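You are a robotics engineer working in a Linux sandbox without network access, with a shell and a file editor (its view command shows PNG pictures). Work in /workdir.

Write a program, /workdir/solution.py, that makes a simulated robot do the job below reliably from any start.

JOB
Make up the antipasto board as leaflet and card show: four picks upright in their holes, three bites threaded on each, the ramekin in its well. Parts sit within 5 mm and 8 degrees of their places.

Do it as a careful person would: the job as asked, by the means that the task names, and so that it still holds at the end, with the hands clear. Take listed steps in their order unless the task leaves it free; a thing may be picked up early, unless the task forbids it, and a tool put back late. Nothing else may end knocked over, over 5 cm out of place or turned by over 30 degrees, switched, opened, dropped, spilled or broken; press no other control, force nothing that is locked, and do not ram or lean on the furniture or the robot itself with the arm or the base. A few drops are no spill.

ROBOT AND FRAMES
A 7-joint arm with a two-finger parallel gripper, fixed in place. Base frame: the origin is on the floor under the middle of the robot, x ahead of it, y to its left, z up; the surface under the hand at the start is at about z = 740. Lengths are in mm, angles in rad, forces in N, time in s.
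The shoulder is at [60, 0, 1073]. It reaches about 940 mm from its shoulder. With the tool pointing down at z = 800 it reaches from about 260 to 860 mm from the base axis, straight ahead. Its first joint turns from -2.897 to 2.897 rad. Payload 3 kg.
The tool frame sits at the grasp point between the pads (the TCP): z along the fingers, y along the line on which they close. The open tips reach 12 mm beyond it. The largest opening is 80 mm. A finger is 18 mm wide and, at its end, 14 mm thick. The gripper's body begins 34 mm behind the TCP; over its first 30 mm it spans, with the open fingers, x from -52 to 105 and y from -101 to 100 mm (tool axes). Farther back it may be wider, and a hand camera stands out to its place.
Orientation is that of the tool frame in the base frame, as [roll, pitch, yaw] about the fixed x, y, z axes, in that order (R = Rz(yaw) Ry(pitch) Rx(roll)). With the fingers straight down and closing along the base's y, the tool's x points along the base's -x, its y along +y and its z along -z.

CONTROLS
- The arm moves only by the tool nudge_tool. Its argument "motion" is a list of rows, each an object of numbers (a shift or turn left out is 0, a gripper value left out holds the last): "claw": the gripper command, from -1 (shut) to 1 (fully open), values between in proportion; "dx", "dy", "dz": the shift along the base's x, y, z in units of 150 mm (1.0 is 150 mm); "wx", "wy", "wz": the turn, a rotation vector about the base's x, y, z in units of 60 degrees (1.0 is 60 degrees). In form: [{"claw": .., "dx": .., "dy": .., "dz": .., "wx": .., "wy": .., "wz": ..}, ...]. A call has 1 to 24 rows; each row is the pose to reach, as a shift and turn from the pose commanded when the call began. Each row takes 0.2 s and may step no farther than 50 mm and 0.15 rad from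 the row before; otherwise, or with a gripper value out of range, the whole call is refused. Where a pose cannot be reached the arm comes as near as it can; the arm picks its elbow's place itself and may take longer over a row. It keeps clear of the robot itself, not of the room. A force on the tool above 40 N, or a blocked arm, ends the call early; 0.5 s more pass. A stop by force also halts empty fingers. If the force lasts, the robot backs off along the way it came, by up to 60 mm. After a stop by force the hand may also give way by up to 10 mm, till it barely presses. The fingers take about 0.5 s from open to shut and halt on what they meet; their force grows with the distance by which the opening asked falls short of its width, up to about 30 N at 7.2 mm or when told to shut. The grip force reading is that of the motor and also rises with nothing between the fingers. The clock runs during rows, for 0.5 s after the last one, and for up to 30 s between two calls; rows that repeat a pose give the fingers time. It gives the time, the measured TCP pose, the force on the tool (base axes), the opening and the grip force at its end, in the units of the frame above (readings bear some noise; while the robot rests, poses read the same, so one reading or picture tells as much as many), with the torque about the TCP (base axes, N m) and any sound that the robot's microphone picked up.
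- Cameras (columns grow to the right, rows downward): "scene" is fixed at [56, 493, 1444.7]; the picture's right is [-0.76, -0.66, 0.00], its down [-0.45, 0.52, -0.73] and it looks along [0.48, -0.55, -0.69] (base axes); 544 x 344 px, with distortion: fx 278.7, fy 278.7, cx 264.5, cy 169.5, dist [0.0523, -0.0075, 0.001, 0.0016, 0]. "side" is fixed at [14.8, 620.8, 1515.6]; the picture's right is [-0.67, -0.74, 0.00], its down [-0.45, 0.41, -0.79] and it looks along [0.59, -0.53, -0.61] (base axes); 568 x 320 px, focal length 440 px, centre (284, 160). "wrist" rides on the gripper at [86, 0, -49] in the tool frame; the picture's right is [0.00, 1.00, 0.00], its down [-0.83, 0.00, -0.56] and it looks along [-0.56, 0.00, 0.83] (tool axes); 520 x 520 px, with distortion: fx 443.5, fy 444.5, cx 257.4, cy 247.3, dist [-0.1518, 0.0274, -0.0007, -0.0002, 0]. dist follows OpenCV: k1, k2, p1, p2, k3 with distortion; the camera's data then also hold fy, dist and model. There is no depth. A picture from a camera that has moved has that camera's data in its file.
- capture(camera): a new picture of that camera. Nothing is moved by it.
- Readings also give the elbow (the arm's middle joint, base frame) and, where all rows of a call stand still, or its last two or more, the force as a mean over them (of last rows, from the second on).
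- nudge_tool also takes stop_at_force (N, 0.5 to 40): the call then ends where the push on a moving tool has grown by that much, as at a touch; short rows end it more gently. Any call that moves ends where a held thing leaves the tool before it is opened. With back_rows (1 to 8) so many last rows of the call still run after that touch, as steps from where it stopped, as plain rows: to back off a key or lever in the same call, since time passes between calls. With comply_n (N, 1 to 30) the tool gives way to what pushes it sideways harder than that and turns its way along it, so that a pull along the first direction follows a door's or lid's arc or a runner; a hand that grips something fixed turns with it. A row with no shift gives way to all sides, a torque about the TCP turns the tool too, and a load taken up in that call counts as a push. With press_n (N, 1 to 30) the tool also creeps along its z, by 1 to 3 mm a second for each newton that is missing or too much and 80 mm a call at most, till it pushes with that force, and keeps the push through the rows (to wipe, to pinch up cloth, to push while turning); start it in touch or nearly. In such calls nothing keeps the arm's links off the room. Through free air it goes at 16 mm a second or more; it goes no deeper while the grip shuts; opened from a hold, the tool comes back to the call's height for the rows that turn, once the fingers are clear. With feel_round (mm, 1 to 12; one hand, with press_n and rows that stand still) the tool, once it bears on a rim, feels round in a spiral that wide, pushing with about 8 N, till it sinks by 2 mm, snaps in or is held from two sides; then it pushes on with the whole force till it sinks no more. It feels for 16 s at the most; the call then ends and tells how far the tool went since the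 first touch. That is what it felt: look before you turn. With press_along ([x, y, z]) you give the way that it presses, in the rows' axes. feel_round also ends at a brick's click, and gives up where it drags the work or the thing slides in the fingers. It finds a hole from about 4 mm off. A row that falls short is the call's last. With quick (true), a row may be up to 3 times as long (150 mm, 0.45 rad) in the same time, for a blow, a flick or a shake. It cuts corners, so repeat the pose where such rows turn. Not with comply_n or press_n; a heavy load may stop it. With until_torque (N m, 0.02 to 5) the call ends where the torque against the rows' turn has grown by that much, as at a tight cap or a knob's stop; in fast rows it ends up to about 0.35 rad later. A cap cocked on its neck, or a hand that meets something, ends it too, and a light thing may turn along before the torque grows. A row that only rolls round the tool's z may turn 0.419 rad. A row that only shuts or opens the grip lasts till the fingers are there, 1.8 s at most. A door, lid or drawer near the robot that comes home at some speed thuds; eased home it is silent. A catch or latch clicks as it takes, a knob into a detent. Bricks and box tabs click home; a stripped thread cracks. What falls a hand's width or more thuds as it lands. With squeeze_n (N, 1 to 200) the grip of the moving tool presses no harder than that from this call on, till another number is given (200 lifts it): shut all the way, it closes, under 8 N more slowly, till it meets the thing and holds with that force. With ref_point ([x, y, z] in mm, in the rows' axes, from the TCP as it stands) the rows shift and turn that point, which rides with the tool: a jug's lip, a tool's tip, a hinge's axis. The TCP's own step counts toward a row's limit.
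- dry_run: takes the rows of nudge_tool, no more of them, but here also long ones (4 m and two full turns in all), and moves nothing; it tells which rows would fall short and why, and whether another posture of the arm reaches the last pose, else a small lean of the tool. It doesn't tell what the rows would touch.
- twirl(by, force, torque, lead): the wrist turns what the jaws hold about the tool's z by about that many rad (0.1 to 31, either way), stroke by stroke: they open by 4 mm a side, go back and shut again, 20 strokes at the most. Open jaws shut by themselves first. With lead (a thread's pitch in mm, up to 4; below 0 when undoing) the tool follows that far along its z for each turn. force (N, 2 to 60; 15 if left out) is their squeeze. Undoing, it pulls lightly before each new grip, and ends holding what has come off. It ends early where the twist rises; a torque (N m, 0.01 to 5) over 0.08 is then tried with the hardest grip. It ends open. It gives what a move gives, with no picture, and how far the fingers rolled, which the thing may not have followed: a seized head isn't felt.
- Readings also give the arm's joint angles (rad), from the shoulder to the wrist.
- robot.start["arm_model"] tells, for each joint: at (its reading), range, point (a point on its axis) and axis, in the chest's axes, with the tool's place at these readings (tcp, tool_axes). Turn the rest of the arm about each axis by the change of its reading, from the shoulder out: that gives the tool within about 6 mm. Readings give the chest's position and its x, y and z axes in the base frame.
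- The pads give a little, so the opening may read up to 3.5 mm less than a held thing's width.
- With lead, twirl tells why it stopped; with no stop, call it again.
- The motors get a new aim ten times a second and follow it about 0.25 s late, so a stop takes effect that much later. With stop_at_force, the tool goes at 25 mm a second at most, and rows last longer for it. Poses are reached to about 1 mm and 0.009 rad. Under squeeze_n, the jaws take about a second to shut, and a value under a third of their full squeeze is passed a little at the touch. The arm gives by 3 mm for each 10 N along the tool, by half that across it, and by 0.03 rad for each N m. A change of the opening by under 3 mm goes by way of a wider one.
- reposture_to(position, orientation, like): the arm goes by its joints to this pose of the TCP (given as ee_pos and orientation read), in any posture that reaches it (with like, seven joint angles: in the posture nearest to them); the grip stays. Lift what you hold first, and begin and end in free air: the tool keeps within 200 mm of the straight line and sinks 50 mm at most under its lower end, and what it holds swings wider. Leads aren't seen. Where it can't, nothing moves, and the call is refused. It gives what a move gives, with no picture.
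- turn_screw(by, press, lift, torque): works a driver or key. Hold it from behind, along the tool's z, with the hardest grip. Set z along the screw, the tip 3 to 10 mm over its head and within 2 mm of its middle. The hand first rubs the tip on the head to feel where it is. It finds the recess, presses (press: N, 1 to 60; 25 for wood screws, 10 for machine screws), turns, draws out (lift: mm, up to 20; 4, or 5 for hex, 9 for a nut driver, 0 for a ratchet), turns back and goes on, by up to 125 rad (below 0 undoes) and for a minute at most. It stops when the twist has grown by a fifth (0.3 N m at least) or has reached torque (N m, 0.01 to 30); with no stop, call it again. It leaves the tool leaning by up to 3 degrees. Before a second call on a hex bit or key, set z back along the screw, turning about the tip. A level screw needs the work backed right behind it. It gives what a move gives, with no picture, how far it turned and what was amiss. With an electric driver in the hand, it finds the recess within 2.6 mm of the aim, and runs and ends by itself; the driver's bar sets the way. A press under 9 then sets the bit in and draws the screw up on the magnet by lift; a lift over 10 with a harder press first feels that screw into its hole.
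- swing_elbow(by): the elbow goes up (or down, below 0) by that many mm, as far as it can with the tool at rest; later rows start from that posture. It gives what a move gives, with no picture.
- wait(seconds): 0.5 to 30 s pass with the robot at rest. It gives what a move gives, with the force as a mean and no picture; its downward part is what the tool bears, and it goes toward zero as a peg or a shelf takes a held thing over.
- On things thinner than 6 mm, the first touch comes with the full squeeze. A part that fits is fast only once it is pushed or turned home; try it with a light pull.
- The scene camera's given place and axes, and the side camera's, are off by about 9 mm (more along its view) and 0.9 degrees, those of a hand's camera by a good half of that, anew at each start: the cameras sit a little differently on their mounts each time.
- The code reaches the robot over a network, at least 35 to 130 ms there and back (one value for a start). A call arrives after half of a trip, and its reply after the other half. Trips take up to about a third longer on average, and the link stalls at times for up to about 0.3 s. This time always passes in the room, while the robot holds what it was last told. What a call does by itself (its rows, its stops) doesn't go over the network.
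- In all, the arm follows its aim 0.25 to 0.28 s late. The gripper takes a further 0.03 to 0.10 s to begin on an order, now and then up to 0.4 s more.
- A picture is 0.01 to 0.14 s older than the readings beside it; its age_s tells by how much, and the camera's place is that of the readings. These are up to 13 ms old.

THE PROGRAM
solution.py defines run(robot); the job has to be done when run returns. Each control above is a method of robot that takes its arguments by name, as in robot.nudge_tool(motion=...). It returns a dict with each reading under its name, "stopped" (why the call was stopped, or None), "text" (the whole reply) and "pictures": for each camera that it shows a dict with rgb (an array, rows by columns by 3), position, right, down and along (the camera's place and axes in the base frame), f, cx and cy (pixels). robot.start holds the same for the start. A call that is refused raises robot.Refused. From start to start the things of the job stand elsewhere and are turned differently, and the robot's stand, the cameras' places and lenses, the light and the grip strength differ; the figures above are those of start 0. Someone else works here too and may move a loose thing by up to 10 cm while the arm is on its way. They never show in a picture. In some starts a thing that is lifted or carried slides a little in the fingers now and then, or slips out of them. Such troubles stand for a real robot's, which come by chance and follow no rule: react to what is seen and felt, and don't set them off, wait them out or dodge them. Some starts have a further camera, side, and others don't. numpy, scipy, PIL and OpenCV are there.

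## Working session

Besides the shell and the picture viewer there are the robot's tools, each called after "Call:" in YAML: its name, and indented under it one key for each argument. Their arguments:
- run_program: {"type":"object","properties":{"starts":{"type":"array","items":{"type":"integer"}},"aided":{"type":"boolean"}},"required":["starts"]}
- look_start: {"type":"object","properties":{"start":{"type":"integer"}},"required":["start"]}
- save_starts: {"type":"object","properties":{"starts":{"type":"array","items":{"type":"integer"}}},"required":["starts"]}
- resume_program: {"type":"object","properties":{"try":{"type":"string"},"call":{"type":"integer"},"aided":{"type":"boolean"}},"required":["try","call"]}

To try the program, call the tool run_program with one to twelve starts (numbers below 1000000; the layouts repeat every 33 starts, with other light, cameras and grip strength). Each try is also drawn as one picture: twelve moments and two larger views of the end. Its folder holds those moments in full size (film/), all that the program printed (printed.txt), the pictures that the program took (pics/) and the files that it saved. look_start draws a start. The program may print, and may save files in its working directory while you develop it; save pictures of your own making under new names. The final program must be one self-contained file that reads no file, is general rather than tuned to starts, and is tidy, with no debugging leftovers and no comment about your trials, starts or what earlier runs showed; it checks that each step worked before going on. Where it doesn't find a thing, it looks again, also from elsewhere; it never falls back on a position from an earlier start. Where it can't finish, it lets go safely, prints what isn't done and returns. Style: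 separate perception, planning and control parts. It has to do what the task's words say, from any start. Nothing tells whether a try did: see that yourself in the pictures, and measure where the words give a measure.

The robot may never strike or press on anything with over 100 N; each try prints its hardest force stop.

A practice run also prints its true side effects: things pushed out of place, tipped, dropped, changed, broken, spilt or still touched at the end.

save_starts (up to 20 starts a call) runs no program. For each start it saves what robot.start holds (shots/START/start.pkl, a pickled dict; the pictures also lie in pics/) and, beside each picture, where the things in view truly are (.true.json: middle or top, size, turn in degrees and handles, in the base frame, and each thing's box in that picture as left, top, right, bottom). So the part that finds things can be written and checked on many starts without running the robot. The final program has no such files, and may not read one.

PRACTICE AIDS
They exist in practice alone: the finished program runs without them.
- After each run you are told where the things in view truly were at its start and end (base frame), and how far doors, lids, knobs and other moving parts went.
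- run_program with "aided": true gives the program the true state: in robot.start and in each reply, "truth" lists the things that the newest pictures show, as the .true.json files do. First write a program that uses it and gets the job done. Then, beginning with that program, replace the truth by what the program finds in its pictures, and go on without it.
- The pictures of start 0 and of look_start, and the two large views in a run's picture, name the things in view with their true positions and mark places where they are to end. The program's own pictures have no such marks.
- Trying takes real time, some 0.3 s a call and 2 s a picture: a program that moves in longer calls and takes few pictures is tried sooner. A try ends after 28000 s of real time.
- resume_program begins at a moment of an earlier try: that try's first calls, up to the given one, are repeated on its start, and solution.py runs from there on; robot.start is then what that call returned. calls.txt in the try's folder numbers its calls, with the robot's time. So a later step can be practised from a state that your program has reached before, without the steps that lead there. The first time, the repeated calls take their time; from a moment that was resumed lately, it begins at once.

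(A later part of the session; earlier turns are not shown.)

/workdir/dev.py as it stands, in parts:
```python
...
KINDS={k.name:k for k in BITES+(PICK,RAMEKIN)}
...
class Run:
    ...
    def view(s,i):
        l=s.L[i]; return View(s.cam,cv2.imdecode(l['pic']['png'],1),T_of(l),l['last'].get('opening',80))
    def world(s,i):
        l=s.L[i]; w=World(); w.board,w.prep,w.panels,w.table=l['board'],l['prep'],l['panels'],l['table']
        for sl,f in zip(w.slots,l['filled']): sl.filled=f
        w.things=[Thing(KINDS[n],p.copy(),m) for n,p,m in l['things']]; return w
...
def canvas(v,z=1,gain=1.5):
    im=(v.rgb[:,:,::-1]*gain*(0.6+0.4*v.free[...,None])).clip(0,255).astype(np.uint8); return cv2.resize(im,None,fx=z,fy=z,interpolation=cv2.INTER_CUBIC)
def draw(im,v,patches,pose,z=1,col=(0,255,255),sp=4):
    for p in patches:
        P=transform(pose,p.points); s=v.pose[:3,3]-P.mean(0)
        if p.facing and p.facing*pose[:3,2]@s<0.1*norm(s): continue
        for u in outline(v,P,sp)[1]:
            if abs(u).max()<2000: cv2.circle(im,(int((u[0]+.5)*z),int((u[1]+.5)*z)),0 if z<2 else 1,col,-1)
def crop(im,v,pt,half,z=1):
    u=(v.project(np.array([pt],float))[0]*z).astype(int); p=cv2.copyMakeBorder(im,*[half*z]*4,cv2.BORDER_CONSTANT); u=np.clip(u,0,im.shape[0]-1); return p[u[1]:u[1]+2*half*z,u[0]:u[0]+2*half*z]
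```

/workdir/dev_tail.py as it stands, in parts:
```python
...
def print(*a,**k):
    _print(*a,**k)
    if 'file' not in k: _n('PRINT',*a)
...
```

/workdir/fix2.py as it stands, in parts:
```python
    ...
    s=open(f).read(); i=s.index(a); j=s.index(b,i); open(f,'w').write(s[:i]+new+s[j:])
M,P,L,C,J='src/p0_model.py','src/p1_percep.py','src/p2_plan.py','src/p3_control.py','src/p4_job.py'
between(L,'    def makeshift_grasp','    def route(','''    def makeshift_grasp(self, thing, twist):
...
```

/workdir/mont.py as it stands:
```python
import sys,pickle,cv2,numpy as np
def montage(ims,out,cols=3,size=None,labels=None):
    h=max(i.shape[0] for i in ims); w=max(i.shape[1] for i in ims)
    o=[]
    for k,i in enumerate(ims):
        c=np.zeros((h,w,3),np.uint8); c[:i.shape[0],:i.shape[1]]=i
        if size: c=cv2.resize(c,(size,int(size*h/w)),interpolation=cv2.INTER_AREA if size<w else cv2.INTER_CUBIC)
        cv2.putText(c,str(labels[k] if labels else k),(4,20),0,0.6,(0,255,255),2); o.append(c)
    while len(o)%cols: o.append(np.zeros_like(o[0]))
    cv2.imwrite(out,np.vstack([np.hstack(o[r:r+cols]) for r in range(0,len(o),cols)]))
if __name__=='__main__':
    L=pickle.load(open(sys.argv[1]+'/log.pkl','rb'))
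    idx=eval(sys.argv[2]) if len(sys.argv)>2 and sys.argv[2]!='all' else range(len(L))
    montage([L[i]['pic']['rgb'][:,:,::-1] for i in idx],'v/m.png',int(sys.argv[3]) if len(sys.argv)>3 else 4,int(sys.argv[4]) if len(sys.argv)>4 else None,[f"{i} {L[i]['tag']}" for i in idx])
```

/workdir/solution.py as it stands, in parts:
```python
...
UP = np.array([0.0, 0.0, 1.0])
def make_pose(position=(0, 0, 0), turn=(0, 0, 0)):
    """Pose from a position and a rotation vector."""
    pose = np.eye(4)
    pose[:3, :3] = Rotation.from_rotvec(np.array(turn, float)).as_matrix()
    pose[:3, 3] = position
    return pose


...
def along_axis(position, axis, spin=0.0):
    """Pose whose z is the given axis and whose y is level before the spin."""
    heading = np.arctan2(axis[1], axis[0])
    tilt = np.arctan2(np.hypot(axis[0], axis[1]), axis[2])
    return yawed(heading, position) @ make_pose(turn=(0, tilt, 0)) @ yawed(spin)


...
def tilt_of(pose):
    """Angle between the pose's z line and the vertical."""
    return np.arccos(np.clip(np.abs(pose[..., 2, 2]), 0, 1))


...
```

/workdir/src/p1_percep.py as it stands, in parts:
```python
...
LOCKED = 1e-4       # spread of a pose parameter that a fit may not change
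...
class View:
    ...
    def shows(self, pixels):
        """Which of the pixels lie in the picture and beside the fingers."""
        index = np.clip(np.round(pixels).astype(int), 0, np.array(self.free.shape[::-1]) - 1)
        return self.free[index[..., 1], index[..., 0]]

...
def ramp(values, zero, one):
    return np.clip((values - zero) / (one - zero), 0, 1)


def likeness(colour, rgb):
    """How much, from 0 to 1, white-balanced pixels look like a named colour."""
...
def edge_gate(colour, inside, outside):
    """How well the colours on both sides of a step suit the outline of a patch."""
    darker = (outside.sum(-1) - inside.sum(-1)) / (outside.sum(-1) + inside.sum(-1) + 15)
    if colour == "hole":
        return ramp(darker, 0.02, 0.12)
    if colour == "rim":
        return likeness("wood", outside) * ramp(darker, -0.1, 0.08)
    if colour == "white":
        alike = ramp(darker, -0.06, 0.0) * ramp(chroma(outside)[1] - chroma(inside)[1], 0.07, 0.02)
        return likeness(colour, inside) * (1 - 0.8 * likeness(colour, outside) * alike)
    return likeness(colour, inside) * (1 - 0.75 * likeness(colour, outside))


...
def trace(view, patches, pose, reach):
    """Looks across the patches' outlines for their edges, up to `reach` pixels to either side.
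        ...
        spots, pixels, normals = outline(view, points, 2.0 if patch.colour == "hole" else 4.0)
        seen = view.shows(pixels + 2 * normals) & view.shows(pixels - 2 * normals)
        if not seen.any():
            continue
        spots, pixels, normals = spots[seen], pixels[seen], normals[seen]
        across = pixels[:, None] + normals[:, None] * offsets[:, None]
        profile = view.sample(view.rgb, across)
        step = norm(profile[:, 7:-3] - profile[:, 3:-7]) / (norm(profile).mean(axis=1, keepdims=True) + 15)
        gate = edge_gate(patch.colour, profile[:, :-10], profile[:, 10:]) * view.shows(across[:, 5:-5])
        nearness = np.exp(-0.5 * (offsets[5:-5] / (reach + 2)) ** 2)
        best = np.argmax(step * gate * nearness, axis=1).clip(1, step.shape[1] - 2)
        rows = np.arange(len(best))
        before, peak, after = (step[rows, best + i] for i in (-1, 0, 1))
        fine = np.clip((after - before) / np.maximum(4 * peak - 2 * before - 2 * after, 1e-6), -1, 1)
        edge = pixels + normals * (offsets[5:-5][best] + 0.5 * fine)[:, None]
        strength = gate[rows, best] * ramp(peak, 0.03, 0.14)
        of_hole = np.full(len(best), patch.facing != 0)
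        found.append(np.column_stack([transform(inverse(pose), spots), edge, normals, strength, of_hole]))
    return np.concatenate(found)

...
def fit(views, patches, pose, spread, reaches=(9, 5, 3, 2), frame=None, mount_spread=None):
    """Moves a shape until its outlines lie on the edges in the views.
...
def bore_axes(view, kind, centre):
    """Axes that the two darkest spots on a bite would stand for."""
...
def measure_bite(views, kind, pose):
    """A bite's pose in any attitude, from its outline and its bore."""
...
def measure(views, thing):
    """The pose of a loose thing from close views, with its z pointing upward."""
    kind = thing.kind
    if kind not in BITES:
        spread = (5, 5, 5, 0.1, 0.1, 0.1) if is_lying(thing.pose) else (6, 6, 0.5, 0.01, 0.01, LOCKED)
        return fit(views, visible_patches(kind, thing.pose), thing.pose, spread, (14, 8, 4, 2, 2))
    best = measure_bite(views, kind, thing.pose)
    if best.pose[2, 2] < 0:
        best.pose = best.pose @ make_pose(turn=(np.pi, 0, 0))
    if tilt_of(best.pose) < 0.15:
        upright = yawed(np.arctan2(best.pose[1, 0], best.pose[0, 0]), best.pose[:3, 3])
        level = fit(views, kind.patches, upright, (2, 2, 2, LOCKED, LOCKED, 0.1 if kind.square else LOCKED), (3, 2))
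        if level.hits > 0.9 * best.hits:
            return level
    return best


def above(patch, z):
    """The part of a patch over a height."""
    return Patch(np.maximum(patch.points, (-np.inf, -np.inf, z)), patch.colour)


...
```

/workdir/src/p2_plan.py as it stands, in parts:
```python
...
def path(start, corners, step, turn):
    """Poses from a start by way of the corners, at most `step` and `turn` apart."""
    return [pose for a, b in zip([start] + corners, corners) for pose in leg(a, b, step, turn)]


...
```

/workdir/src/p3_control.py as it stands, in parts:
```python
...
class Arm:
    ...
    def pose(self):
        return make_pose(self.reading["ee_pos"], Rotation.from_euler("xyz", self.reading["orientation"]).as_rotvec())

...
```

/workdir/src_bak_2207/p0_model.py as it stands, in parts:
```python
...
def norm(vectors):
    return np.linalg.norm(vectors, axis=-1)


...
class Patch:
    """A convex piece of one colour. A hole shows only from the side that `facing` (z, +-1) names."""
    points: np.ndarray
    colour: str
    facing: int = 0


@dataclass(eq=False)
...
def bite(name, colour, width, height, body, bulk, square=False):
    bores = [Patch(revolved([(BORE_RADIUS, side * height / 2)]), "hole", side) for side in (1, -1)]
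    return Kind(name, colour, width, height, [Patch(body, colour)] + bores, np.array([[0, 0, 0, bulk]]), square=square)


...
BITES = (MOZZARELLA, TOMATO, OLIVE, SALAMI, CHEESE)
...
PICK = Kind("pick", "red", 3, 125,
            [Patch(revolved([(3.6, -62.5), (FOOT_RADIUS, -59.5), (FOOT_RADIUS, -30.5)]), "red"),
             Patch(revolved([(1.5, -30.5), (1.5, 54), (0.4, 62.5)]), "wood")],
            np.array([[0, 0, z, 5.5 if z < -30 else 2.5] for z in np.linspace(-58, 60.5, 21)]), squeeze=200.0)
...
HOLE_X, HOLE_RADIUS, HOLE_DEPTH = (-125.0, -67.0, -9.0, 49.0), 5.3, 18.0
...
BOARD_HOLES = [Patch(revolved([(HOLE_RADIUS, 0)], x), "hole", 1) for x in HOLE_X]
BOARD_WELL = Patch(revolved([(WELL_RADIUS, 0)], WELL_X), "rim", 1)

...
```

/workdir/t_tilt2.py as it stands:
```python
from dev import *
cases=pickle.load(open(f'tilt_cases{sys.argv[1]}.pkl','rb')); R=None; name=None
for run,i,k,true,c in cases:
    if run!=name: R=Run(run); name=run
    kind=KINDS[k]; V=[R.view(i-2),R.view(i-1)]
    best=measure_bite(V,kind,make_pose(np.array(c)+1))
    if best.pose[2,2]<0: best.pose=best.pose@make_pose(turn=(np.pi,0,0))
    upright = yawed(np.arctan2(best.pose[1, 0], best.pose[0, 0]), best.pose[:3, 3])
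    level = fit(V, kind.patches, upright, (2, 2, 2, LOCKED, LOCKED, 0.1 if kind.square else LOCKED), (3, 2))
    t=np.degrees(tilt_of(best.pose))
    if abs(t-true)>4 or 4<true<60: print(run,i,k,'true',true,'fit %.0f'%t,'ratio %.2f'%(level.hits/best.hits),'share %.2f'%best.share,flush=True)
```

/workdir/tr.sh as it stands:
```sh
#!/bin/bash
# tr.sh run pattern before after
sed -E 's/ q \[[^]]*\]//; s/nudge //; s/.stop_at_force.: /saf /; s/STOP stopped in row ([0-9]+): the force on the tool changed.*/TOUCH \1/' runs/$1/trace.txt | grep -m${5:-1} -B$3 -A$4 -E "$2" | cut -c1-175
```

```bash
cd /workdir; ./tr.sh 019_start66 "pic 83 " 0 62; cat > t_l.py <<'E'
from dev import *
cases=pickle.load(open('tilt_cases0.pkl','rb'))+pickle.load(open('tilt_cases1.pkl','rb'))
ims=[];lab=[]
for run,i,k,true,c in cases:
    if k in('tomato','mozzarella') and true>40:
        R=Run(run); kind=KINDS[k]; V=[R.view(i-2),R.view(i-1)]
        best=measure_bite(V,kind,make_pose(np.array(c)+1))
        t=np.degrees(tilt_of(best.pose)); print(run,i,k,true,round(min(t,180-t)))
        for v in V+[R.view(i)]:
            im=canvas(v,3); draw(im,v,kind.patches,best.pose,3); ims.append(crop(im,v,c,55,3)); lab.append(f'{run[-2:]} {i} {true} {min(t,180-t):.0f}')
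montage(ims[:24],'v/m.png',6,260,lab)
E
python3 t_l.py
```

```text
281 pic 83 look_at<examine<pick_up 
282 t563 20  go<look_at<examine<pick_up [490.6, -54.2, 846.7] op 39.1 F [-0.5, 0.1, 0.1]  
283 pic 84 look_at<examine<pick_up 
284 t566 13  rise_clear<mind_posture<pick_up [491.8, -54.3, 1000.4] op 39.1 F [0.5, 0.1, 0.3]  
285 t572 24  go<mind_posture<pick_up [575.9, -64.0, 1090.1] op 39.1 F [-0.4, 0.0, 0.1]  
286 t574 7  go<mind_posture<pick_up [585.8, -66.4, 1100.6] op 39.1 F [0.5, -0.6, 0.0]  
287 t577 repos 0 {'position': [585.7614526592868, -66.89465522443939, 1100.0], 'orientation': [3.141592653589793, 0.0, 3.015038781399819], 'like': [-0.12660222974237254, -0.07
    measure tomato [459.2 -30.9 752.8] tilt 80 share 0.85/100
288 t583 24  go<reach_round<pick_up [460.1, -26.8, 807.7] op 39.1 F [-0.2, 0.6, 0.4]  
289 pic 85 reach_round<pick_up 
    fit reach_round d [-0.   0.4  0. ] [459.2 -30.6 752.8] tilt 80 share 0.80/64
290 t584 2  reach_round<pick_up [460.1, -28.4, 792.3] op 39.1 F [0.3, -0.8, -1.1]  
291 t587 9 {saf 4.0} reach_round<pick_up [459.4, -27.3, 756.3] op 39.1 F [-0.5, 0.0, -0.2]  
292 t589 2 {'squeeze_n': 15.0} pick_up [459.3, -27.4, 756.2] op 25.5 F [-0.8, 0.2, 0.0]  
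293 pic 86 pick_up TRUE held [ 0.9 -0.1  4.9] tilt 62
    measure_held tomato was [0.3 0.  4.8] now [0.3 0.  4.9] turn [ 0. -0.  0.] share 0.45/56
294 t591 7  pick_up [459.8, -28.6, 801.4] op 25.5 F [-0.9, 0.5, 0.1]  
295 t596 24  go<hover<put_in [548.8, 17.7, 919.8] op 5.3 F [-0.4, 0.3, 0.5] STOP stopped in row 24: the held thing left the tool; the commanded pose is 
HEARD  [[1.0, 0.0, 0.0], [0.0, 1.0, 0.0], [0.0, 0.0, 1.0]] heard: thud stopped in row 24: the held thing left the tool; the commanded pose is now the measured one
PRINT tomato on pick 3: the arm was stopped on its way (stopped in row 24: the held thing left the tool; the commanded pose is now the measured one)
296 t598 2  free_hand [549.1, 18.0, 919.7] op 0.1 F [-0.1, -1.4, -0.7]  
297 t601 13  go<look_at<examine<pick_up [511.8, -59.2, 947.2] op 39.2 F [0.4, 0.1, -0.2]  
298 pic 87 look_at<examine<pick_up 
299 t603 5  go<look_at<examine<pick_up [535.0, -14.3, 850.7] op 39.2 F [0.2, -0.4, -0.3]  
300 pic 88 look_at<examine<pick_up 
301 t608 16  go<look_at<examine<pick_up [555.6, -6.0, 852.6] op 39.2 F [-0.2, -0.1, 0.0]  
302 pic 89 look_at<examine<pick_up 
    measure tomato [538.8   3.1 753. ] tilt 89 share 0.83/124
303 t614 22  go<reach_round<pick_up [536.8, -0.0, 810.9] op 39.2 F [0.1, 0.1, -0.1]  
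304 pic 90 reach_round<pick_up 
    fit reach_round d [-0.3 -0.   0. ] [538.5   3.1 753. ] tilt 89 share 0.69/120
305 t615 2  reach_round<pick_up [536.9, -0.5, 796.8] op 39.2 F [-0.8, 0.8, 0.0]  
306 t618 10 {saf 4.0} reach_round<pick_up [535.9, 0.4, 759.3] op 39.2 F [-0.3, 0.1, 0.3]  
307 t620 2 {'squeeze_n': 15.0} pick_up [535.8, 0.4, 759.3] op 25.6 F [-0.4, 0.3, 0.5]  
308 pic 91 pick_up TRUE held [-0.6 -0.   7.6] tilt 90
    measure_held tomato was [-0.2  0.   7.3] now [-0.2  0.   7.4] turn [-0.  -0.2  0. ] share 0.60/117
309 t622 7  pick_up [536.4, 0.6, 804.4] op 25.6 F [0.0, 0.4, -0.8]  
310 t627 24  go<hover<put_in [585.5, 37.0, 920.0] op 25.6 F [-0.5, -0.2, -0.4]  
311 t632 24  go<hover<put_in [673.5, 133.8, 921.1] op 25.6 F [0.7, 0.1, 0.0]  
312 t635 9  go<hover<put_in [681.4, 144.3, 921.5] op 25.6 F [-0.9, 0.0, -0.1]  
313 pic 92 hover<put_in TRUE held [-0.7 -0.4  8. ] tilt 178
    measure_held tomato was [-0.2  0.   7.4] now [-1.2  0.   8.2] turn [-0.  -0.4 -0.1] share 0.64/116
    fit board_is_still_there d [0.2 0.4 0. ] [686.4 152.4 772. ] tilt 0 share 0.63/252
    fit measure_tip d [ 0. -0.  0.] [687.6 143.1 816.5] tilt 0 share 0.00/12
    measure_tip [ 0. -0.  0.]
314 t636 3  thread<put_in [680.7, 143.0, 901.7] op 25.6 F [0.3, 0.9, -0.5]  
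315 t640 15 {saf 2.5} thread<put_in [681.0, 142.8, 887.1] op 25.6 F [0.4, -0.7, -0.3]  
316 t643 12 {saf 4.0} thread<put_in [680.4, 143.7, 857.5] op 25.6 F [0.0, -0.5, 0.6]  
317 t644 2  put_in [680.4, 143.7, 857.3] op 38.7 F [-0.7, 0.2, 0.1]  
318 t646 6  rise_clear<put_in [680.6, 142.9, 924.6] op 38.7 F [0.4, 0.4, -0.2]  
319 pic 93 sees_in_place<put_in 
    colour_share tomato 0.94
320 t648 7  rise_clear<mind_posture<free_hand [679.2, 143.8, 999.3] op 38.7 F [-0.5, 0.1, 0.5]  
321 t653 24  go<mind_posture<free_hand [619.7, 129.4, 1057.2] op 38.7 F [-1.1, 0.6, -0.6]  
322 t658 20  go<mind_posture<free_hand [576.0, 120.2, 1101.6] op 38.7 F [0.4, -0.9, -0.6]  
323 t659 repos 0 {'position': [576.3810361073666, 119.37598396948385, 1100.0], 'orientation': [-3.141592653589793, 0.0, -2.914405649470404], 'like': [0.22700938835846401, -0.0
324 t663 16  go<look_at<examine<pick_up [503.5, -177.0, 852.8] op 32.6 F [-0.5, -0.3, 0.4]  
325 pic 94 look_at<examine<pick_up 
326 t667 16  go<look_at<examine<pick_up [518.7, -196.3, 853.1] op 32.6 F [-0.1, 0.7, -0.3]  
327 pic 95 look_at<examine<pick_up 
    measure olive [ 523.3 -176.8  752.9] tilt 0 share 0.86/136
328 t671 12  go<reach_round<pick_up [522.9, -177.4, 804.1] op 32.6 F [0.5, 0.4, -0.8]  
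329 pic 96 reach_round<pick_up 
019_start65 124 tomato 61 62
019_start65 127 tomato 61 61
019_start65 136 tomato 61 88
019_start65 146 tomato 90 83
019_start65 160 tomato 90 76
019_start65 163 tomato 61 68
019_start65 172 tomato 90 88
019_start65 179 tomato 61 60
019_start66 82 tomato 61 62
019_start66 85 tomato 61 80
019_start66 90 tomato 90 89
```

View /workdir/v/m.png

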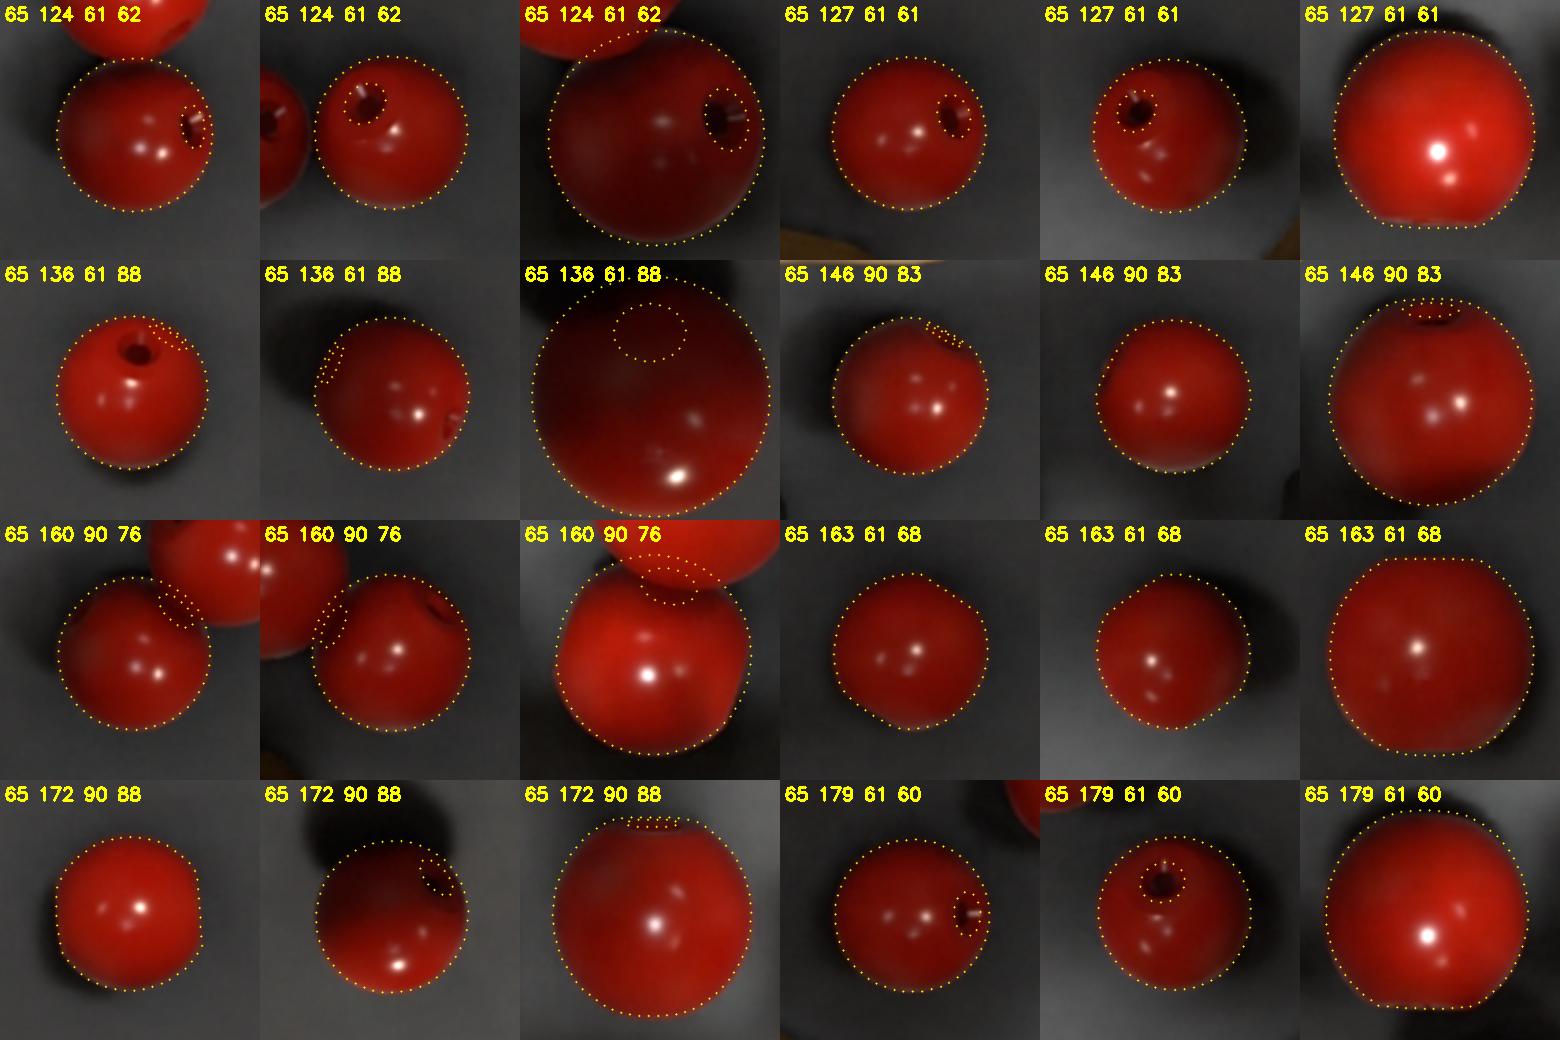

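```bash
cd /workdir; cp -r src src_019; python3 - <<'E'
import re
p='src/p0_model.py'; s=open(p).read()
s=s.replace('''    """A convex piece of one colour. A hole shows only from the side that `facing` (z, +-1) names."""
    points: np.ndarray
    colour: str
    facing: int = 0
''','''    """A convex piece of one colour. A hole shows only from the side that `facing` (z, +-1) names."""
    points: np.ndarray
    colour: str
    facing: int = 0
    around: str = None          # the colour that must lie round it
''')
s=s.replace('''"hole", side) for side in (1, -1)]''','''"hole", side, colour) for side in (1, -1)]''')
s=s.replace('''WELL_X), "rim", 1)''','''WELL_X), "rim", 1, "wood")''')
open(p,'w').write(s)
p='src/p1_percep.py'; s=open(p).read()
s=s.replace('''        return likeness("wood", outside) * ramp(darker, -0.1, 0.08)''','''        return ramp(darker, -0.1, 0.08)''')
s=s.replace('''        gate = edge_gate(patch.colour, profile[:, :-10], profile[:, 10:]) * view.shows(across[:, 5:-5])
''','''        gate = edge_gate(patch.colour, profile[:, :-10], profile[:, 10:]) * view.shows(across[:, 5:-5])
        if patch.around:
            gate = gate * likeness(patch.around, profile[:, 10:])
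''')
s=s.replace('''    if tilt_of(best.pose) < 0.15:
''','''    if tilt_of(best.pose) < 0.4:        # it would settle back on its end unless something props it up
''').replace("level.hits > 0.9 * best.hits","level.hits > 0.8 * best.hits")
open(p,'w').write(s)
E
(python3 t_tilt2.py 0 > o0.txt & python3 t_tilt2.py 1 > o1.txt; wait); sort -k3,3 -k7,7n o0.txt o1.txt; sed -n '/    def view(/,/    def placings/p' src/p2_plan.py
```

```text
017_start53 65 cheese true 29 fit 27 ratio 0.38 share 0.87
017_start61 141 mozzarella true 0 fit 6 ratio 0.88 share 0.93
019_start72 100 olive true 90 fit 81 ratio 0.38 share 0.69
015_start39 100 olive true 90 fit 82 ratio 0.32 share 0.73
015_start49 83 olive true 90 fit 82 ratio 0.33 share 0.79
019_start65 227 olive true 90 fit 83 ratio 0.40 share 0.81
019_start65 233 olive true 90 fit 84 ratio 0.34 share 0.72
019_start65 281 olive true 90 fit 84 ratio 0.36 share 0.74
019_start65 255 olive true 90 fit 85 ratio 0.33 share 0.75
015_start47 94 olive true 90 fit 86 ratio 0.28 share 0.78
019_start65 276 olive true 90 fit 86 ratio 0.52 share 0.68
017_start59 54 salami true 22 fit 23 ratio 0.56 share 0.82
017_start59 59 salami true 23 fit 25 ratio 0.61 share 0.87
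019_start70 41 salami true 25 fit 25 ratio 0.60 share 0.85
017_start54 53 salami true 27 fit 27 ratio 0.64 share 0.83
017_start55 53 salami true 27 fit 27 ratio 0.62 share 0.84
015_start45 53 salami true 30 fit 30 ratio 0.47 share 0.84
019_start64 63 tomato true 0 fit 6 ratio 0.99 share 0.79
015_start46 72 tomato true 0 fit 8 ratio 1.04 share 0.81
015_start40 64 tomato true 0 fit 9 ratio 0.98 share 0.85
015_start48 60 tomato true 0 fit 9 ratio 1.07 share 0.72
019_start65 106 tomato true 0 fit 9 ratio 1.01 share 0.79
019_start65 70 tomato true 0 fit 9 ratio 1.00 share 0.77
015_start42 64 tomato true 0 fit 10 ratio 1.02 share 0.80
015_start46 60 tomato true 0 fit 10 ratio 1.05 share 0.83
015_start47 64 tomato true 0 fit 10 ratio 1.02 share 0.81
015_start49 71 tomato true 0 fit 10 ratio 1.01 share 0.84
019_start64 79 tomato true 0 fit 10 ratio 1.01 share 0.80
015_start45 59 tomato true 0 fit 11 ratio 1.06 share 0.81
015_start48 88 tomato true 0 fit 11 ratio 1.04 share 0.72
019_start65 59 tomato true 0 fit 11 ratio 1.08 share 0.80
019_start67 64 tomato true 0 fit 11 ratio 1.07 share 0.81
015_start41 60 tomato true 0 fit 12 ratio 1.05 share 0.80
017_start62 62 tomato true 0 fit 12 ratio 1.04 share 0.72
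019_start65 115 tomato true 0 fit 12 ratio 0.99 share 0.78
019_start65 163 tomato true 61 fit 68 ratio 0.97 share 0.91
019_start65 160 tomato true 90 fit 76 ratio 0.78 share 0.74
019_start66 85 tomato true 61 fit 80 ratio 1.05 share 0.85
019_start65 146 tomato true 90 fit 83 ratio 1.02 share 0.94
019_start65 136 tomato true 61 fit 88 ratio 1.03 share 0.94
    def view(self, target, distance, twist, opening, unlike=(), tilt=0.0, lowest=0.0):
        """Tool pose that has a free sight of a point, from another side than the earlier views; or None."""
        options = list(product(HEADINGS, (-0.4, -0.2, 0.0, 0.2, 0.4), (1.0, 1.3, 1.7)))
        headings, leans, stretches = np.transpose(options)
        in_tool = transform(self.camera.mount, distance * stretches[:, None] * UP)
        poses = np.array([hand_pose(target, heading, lean) @ make_pose(-point)
                          for heading, lean, point in zip(headings, leans, in_tool)])
        sights = (poses @ self.camera.mount)[:, :3, 2]
        obstacles = Obstacles(self.world)
        cost = self.cost(poses, opening, obstacles, room=5.0) + UNUSABLE * (poses[:, 2, 3] < lowest)
        cost += 0.5 * np.abs(polar(poses)[:, 3] - twist) + 8 * (leans - tilt) ** 2 + 4 * (stretches - 1)
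        cost += 10 * ramp(obstacles.from_all(target - sights[:, None] * np.arange(36, 140, 8)[:, None]), 14, 2)
        for view in unlike:
            cost += 8 * ramp(np.arccos(np.clip(sights @ view.pose[:3, 2], -1, 1)), 0.7, 0.2)
        return poses[np.argmin(cost)] if cost.min() < UNUSABLE else None

    def placings(self, slot, held):
```

```bash
cd /workdir; cat > t_b.py <<'E'
from dev import *
for run,i,k,c in [('019_start65',136,'tomato',None),('019_start65',160,'tomato',None),('019_start66',85,'tomato',None),('019_start65',146,'tomato',None),('019_start72',100,'olive',None)]:
    cases=pickle.load(open('tilt_cases0.pkl','rb'))+pickle.load(open('tilt_cases1.pkl','rb'))
    c=[x for x in cases if x[0]==run and x[1]==i][0]
    R=Run(run); kind=KINDS[k]; views=[R.view(i-2),R.view(i-1)]
    centre=fit(views, kind.patches[:1], make_pose(np.array(c[4])+1), (6, 6, 6, LOCKED, LOCKED, LOCKED), (12, 6, 3)).pose[:3,3]
    axes = [UP] + [axis for view in views for axis in bore_axes(view, kind, centre)]
    starts = [along_axis(centre, axis, 0) for axis in axes]+[along_axis(centre, (np.cos(a), np.sin(a), 0)) for a in np.arange(6) * np.pi / 6]
    print(c)
    for s in starts:
        f=fit(views, kind.patches, s, (2,2,2,.2,.2,LOCKED), (5, 3, 2, 2)); b=fit(views,kind.patches[:1],f.pose,(.01,.01,.01,LOCKED,LOCKED,LOCKED),(2,))
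        a=f.pose[:3,2]*np.sign(f.pose[2,2])
        print('  ',s[:3,2],'->',a,'tilt %.0f'%np.degrees(np.arccos(a[2])),'merit %.1f hits %.1f/%d body %.1f/%d'%(f.merit,f.hits,f.tried,b.hits,b.tried))
E
python3 t_b.py
```

```text
('019_start65', 136, 'tomato', 61, [373.0, 295.0, 753.0])
   [0. 0. 1.] -> [-0.17  0.02  0.99] tilt 10 merit 39.6 hits 101.6/155 body 93.8/100
   [-0.81  0.09  0.59] -> [-0.77 -0.03  0.63] tilt 51 merit 53.3 hits 112.5/148 body 95.4/100
   [1. 0. 0.] -> [ 0.98 -0.18  0.11] tilt 84 merit 50.1 hits 90.1/100 body 90.2/100
   [0.87 0.5  0.  ] -> [-0.89 -0.45  0.01] tilt 89 merit 50.4 hits 90.4/100 body 90.2/100
   [0.5  0.87 0.  ] -> [0.63 0.78 0.01] tilt 89 merit 41.7 hits 89.7/120 body 87.3/100
   [0. 1. 0.] -> [-0.19  0.97  0.17] tilt 80 merit 44.6 hits 92.6/120 body 90.4/100
   [-0.5   0.87  0.  ] -> [-0.57  0.82  0.07] tilt 86 merit 45.5 hits 93.5/120 body 92.6/100
   [-0.87  0.5   0.  ] -> [ 0.85 -0.52  0.03] tilt 88 merit 54.2 hits 94.2/100 body 93.9/100
('019_start65', 160, 'tomato', 90, [498.0, 265.0, 752.0])
   [0. 0. 1.] -> [-0.08  0.11  0.99] tilt 8 merit 25.8 hits 88.2/156 body 78.8/101
   [-0.56 -0.81  0.18] -> [-0.38 -0.89  0.23] tilt 77 merit 49.5 hits 107.5/145 body 78.6/102
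   [-0.09 -0.99 -0.05] -> [-0.16 -0.97  0.17] tilt 80 merit 42.7 hits 91.9/123 body 78.2/102
   [-0.42 -0.88  0.2 ] -> [-0.36 -0.9   0.24] tilt 76 merit 49.6 hits 107.6/145 body 77.9/102
   [-0.71 -0.7  -0.04] -> [-0.65 -0.76  0.05] tilt 87 merit 39.3 hits 88.5/123 body 77.3/102
   [1. 0. 0.] -> [-0.95  0.31  0.  ] tilt 90 merit 38.3 hits 87.5/123 body 80.8/102
   [0.87 0.5  0.  ] -> [-0.65 -0.75  0.05] tilt 87 merit 40.7 hits 89.9/123 body 78.5/102
   [0.5  0.87 0.  ] -> [0.46 0.87 0.17] tilt 80 merit 38.5 hits 78.9/101 body 79.6/101
   [0. 1. 0.] -> [-0.16 -0.97  0.17] tilt 80 merit 42.1 hits 91.3/123 body 77.5/102
   [-0.5   0.87  0.  ] -> [-0.64  0.76  0.07] tilt 86 merit 37.8 hits 78.6/102 body 80.0/102
   [-0.87  0.5   0.  ] -> [-0.9   0.43  0.01] tilt 89 merit 40.2 hits 89.4/123 body 81.4/102
('019_start66', 85, 'tomato', 61, [459.0, -31.0, 753.0])
   [0. 0. 1.] -> [-0.17  0.19  0.97] tilt 15 merit 34.4 hits 93.6/148 body 81.7/100
   [-0.28 -0.38  0.88] -> [-0.49 -0.44  0.76] tilt 41 merit 36.0 hits 95.6/149 body 84.1/100
   [1. 0. 0.] -> [-0.99 -0.15  0.02] tilt 89 merit 39.6 hits 87.6/120 body 83.4/100
   [0.87 0.5  0.  ] -> [-0.96 -0.28  0.05] tilt 87 merit 42.4 hits 82.4/100 body 82.4/100
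   [0.5  0.87 0.  ] -> [0.35 0.92 0.17] tilt 80 merit 45.3 hits 85.3/100 body 85.2/100
   [0. 1. 0.] -> [-0.07 -0.99  0.13] tilt 83 merit 26.0 hits 83.6/144 body 82.5/100
   [-0.5   0.87  0.  ] -> [ 0.55 -0.81  0.2 ] tilt 79 merit 32.4 hits 82.8/126 body 82.2/100
   [-0.87  0.5   0.  ] -> [-0.88  0.46  0.03] tilt 88 merit 29.9 hits 79.5/124 body 77.9/100
('019_start65', 146, 'tomato', 90, [549.0, 289.0, 752.0])
   [0. 0. 1.] -> [-0.1   0.11  0.99] tilt 9 merit 39.2 hits 101.2/155 body 92.0/101
   [1. 0. 0.] -> [ 1.   -0.03  0.04] tilt 88 merit 36.1 hits 85.3/123 body 85.5/101
   [0.87 0.5  0.  ] -> [-0.81 -0.59  0.04] tilt 88 merit 43.7 hits 92.5/122 body 91.4/101
   [0.5  0.87 0.  ] -> [0.47 0.87 0.13] tilt 83 merit 54.3 hits 94.7/101 body 94.8/101
   [0. 1. 0.] -> [-0.06 -0.99  0.1 ] tilt 84 merit 42.6 hits 91.4/122 body 87.4/101
   [-0.5   0.87  0.  ] -> [ 0.56 -0.82  0.05] tilt 87 merit 47.5 hits 95.9/121 body 92.1/101
   [-0.87  0.5   0.  ] -> [ 0.85 -0.49  0.18] tilt 79 merit 47.2 hits 95.6/121 body 93.1/101
('019_start72', 100, 'olive', 90, [663.0, 531.0, 750.0])
   [0. 0. 1.] -> [0.43 0.07 0.9 ] tilt 26 merit 11.5 hits 56.3/112 body 53.3/90
   [-0.25  0.69  0.68] -> [-0.39  0.46  0.79] tilt 37 merit -6.9 hits 47.9/137 body 42.0/89
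   [-0.99 -0.07 -0.08] -> [0.88 0.47 0.05] tilt 87 merit 24.8 hits 78.0/133 body 69.3/88
   [-0.76 -0.59  0.27] -> [-0.84 -0.52  0.16] tilt 81 merit 38.0 hits 91.2/133 body 61.0/85
   [-0.95 -0.04 -0.3 ] -> [0.89 0.41 0.2 ] tilt 79 merit 22.0 hits 66.8/112 body 61.1/90
   [1. 0. 0.] -> [0.92 0.36 0.17] tilt 80 merit 15.7 hits 60.9/113 body 62.3/90
   [0.87 0.5  0.  ] -> [-0.86 -0.52  0.01] tilt 89 merit 36.0 hits 89.2/133 body 69.0/87
   [0.5  0.87 0.  ] -> [-0.83 -0.55  0.13] tilt 83 merit 34.7 hits 88.7/135 body 60.7/86
   [0. 1. 0.] -> [0.05 0.93 0.36] tilt 69 merit -6.2 hits 31.0/93 body 30.3/93
   [-0.5   0.87  0.  ] -> [-0.49  0.84  0.22] tilt 77 merit -20.4 hits 24.8/113 body 23.9/92
   [-0.87  0.5   0.  ] -> [ 0.98 -0.2   0.05] tilt 87 merit -10.7 hits 34.9/114 body 24.3/88
```

```bash
cd /workdir; cp src_019/p0_model.py src/; cp src_019/p1_percep.py src/; python3 - <<'E'
p='src/p1_percep.py'; s=open(p).read()
s=s.replace('''    if tilt_of(best.pose) < 0.15:
''','''    if tilt_of(best.pose) < 0.4:        # it would settle back on its end unless something props it up
''').replace("level.hits > 0.9 * best.hits","level.hits > 0.8 * best.hits")
open(p,'w').write(s)
E
cat > t_p.py <<'E'
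from dev import *
import os
def stem_fit(views,board,slot):
    hole = board @ make_pose((slot.pose[0, 3], 0, -HOLE_DEPTH))
    pick = hole @ make_pose(PICK.height / 2 * UP)
    bare = above(PICK.patches[1], slot.pose[2, 3] + HOLE_DEPTH - PICK.height / 2)
    return fit(views, [bare], pick, (0.3, 0.3, LOCKED, 0.015, 0.015, LOCKED), (14, 7, 4, 2), hole)
for r in sorted(glob.glob('runs/0[01]*_start*')):
    run=os.path.basename(r)
    if run<'010' or not os.path.exists(r+'/trace.txt') or 'look_at<sees_in_place' not in open(r+'/trace.txt').read(): continue
    R=Run(run)
    for i,l in enumerate(R.L):
        if l['tag'].startswith('sees_in_place') and i+1<len(R.L) and 'look_at<sees_in' in R.L[i+1]['tag']:
            idx=[i]+[j for j in range(i+1,i+4) if j<len(R.L) and 'look_at<sees_in' in R.L[j]['tag']]
            w=R.world(i)
            sl=min([s for s in w.slots if s.filled and s.kind in BITES] or [None],key=lambda s:0 if s is None else norm((w.board@s.pose)[:2,3]-l['p'][:2])-0.01*s.pose[2,3])
            if sl is None: continue
            V=[R.view(j) for j in idx]
            F=[stem_fit([v],w.board,sl) for v in V]; A=stem_fit(V,w.board,sl)
            print(run,i,sl.label,' '.join('%.2f/%d'%(f.share,f.tried) for f in F),'all %.2f'%A.share,flush=True)
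E
python3 t_p.py
```

```text
017_start61 171 cheese on pick 4 0.64/119 0.57/60 all 0.61
019_start61 87 cheese on pick 4 0.71/111 0.57/61 all 0.65
019_start65 64 tomato on pick 1 0.18/43 0.03/49 0.00/49 0.00/49 all 0.04
019_start65 78 tomato on pick 1 0.00/83 0.00/49 0.01/49 0.01/49 all 0.01
019_start65 100 tomato on pick 1 0.11/56 0.03/49 0.00/49 0.00/49 all 0.04
019_start65 109 tomato on pick 1 0.18/40 0.02/49 0.00/49 0.00/49 all 0.05
019_start65 118 tomato on pick 1 0.19/40 0.02/49 0.00/49 0.01/49 all 0.05
019_start65 130 tomato on pick 1 0.00/92 0.00/49 0.33/48 0.03/41 all 0.07
019_start65 139 tomato on pick 1 0.00/14 0.00/49 0.00/49 0.01/49 all 0.00
019_start65 154 tomato on pick 1 0.03/137 0.00/49 0.00/49 0.00/49 all 0.02
019_start65 166 tomato on pick 1 0.06/130 0.00/49 0.00/49 0.27/49 all 0.08
019_start65 188 olive on pick 1 0.18/31 0.04/26 0.00/26 0.00/26 all 0.06
019_start65 197 olive on pick 1 0.07/37 0.05/26 0.00/26 0.00/26 all 0.03
019_start65 206 olive on pick 1 0.08/37 0.02/26 0.00/26 0.00/26 all 0.04
019_start65 215 olive on pick 1 0.03/38 0.00/26 0.00/26 0.04/26 all 0.02
019_start65 236 olive on pick 1 0.00/12 0.00/26 0.00/26 0.00/26 all 0.00
019_start65 249 olive on pick 1 0.03/47 0.00/26 0.00/26 0.00/26 all 0.01
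019_start65 258 olive on pick 1 0.00/0 0.00/26 0.00/26 0.00/26 all 0.00
019_start65 270 olive on pick 1 0.08/75 0.00/26 0.00/26 0.00/26 all 0.04
019_start72 103 olive on pick 4 0.70/15 0.37/38 all 0.47
019_start73 96 olive on pick 2 0.06/3 0.58/38 all 0.57
```

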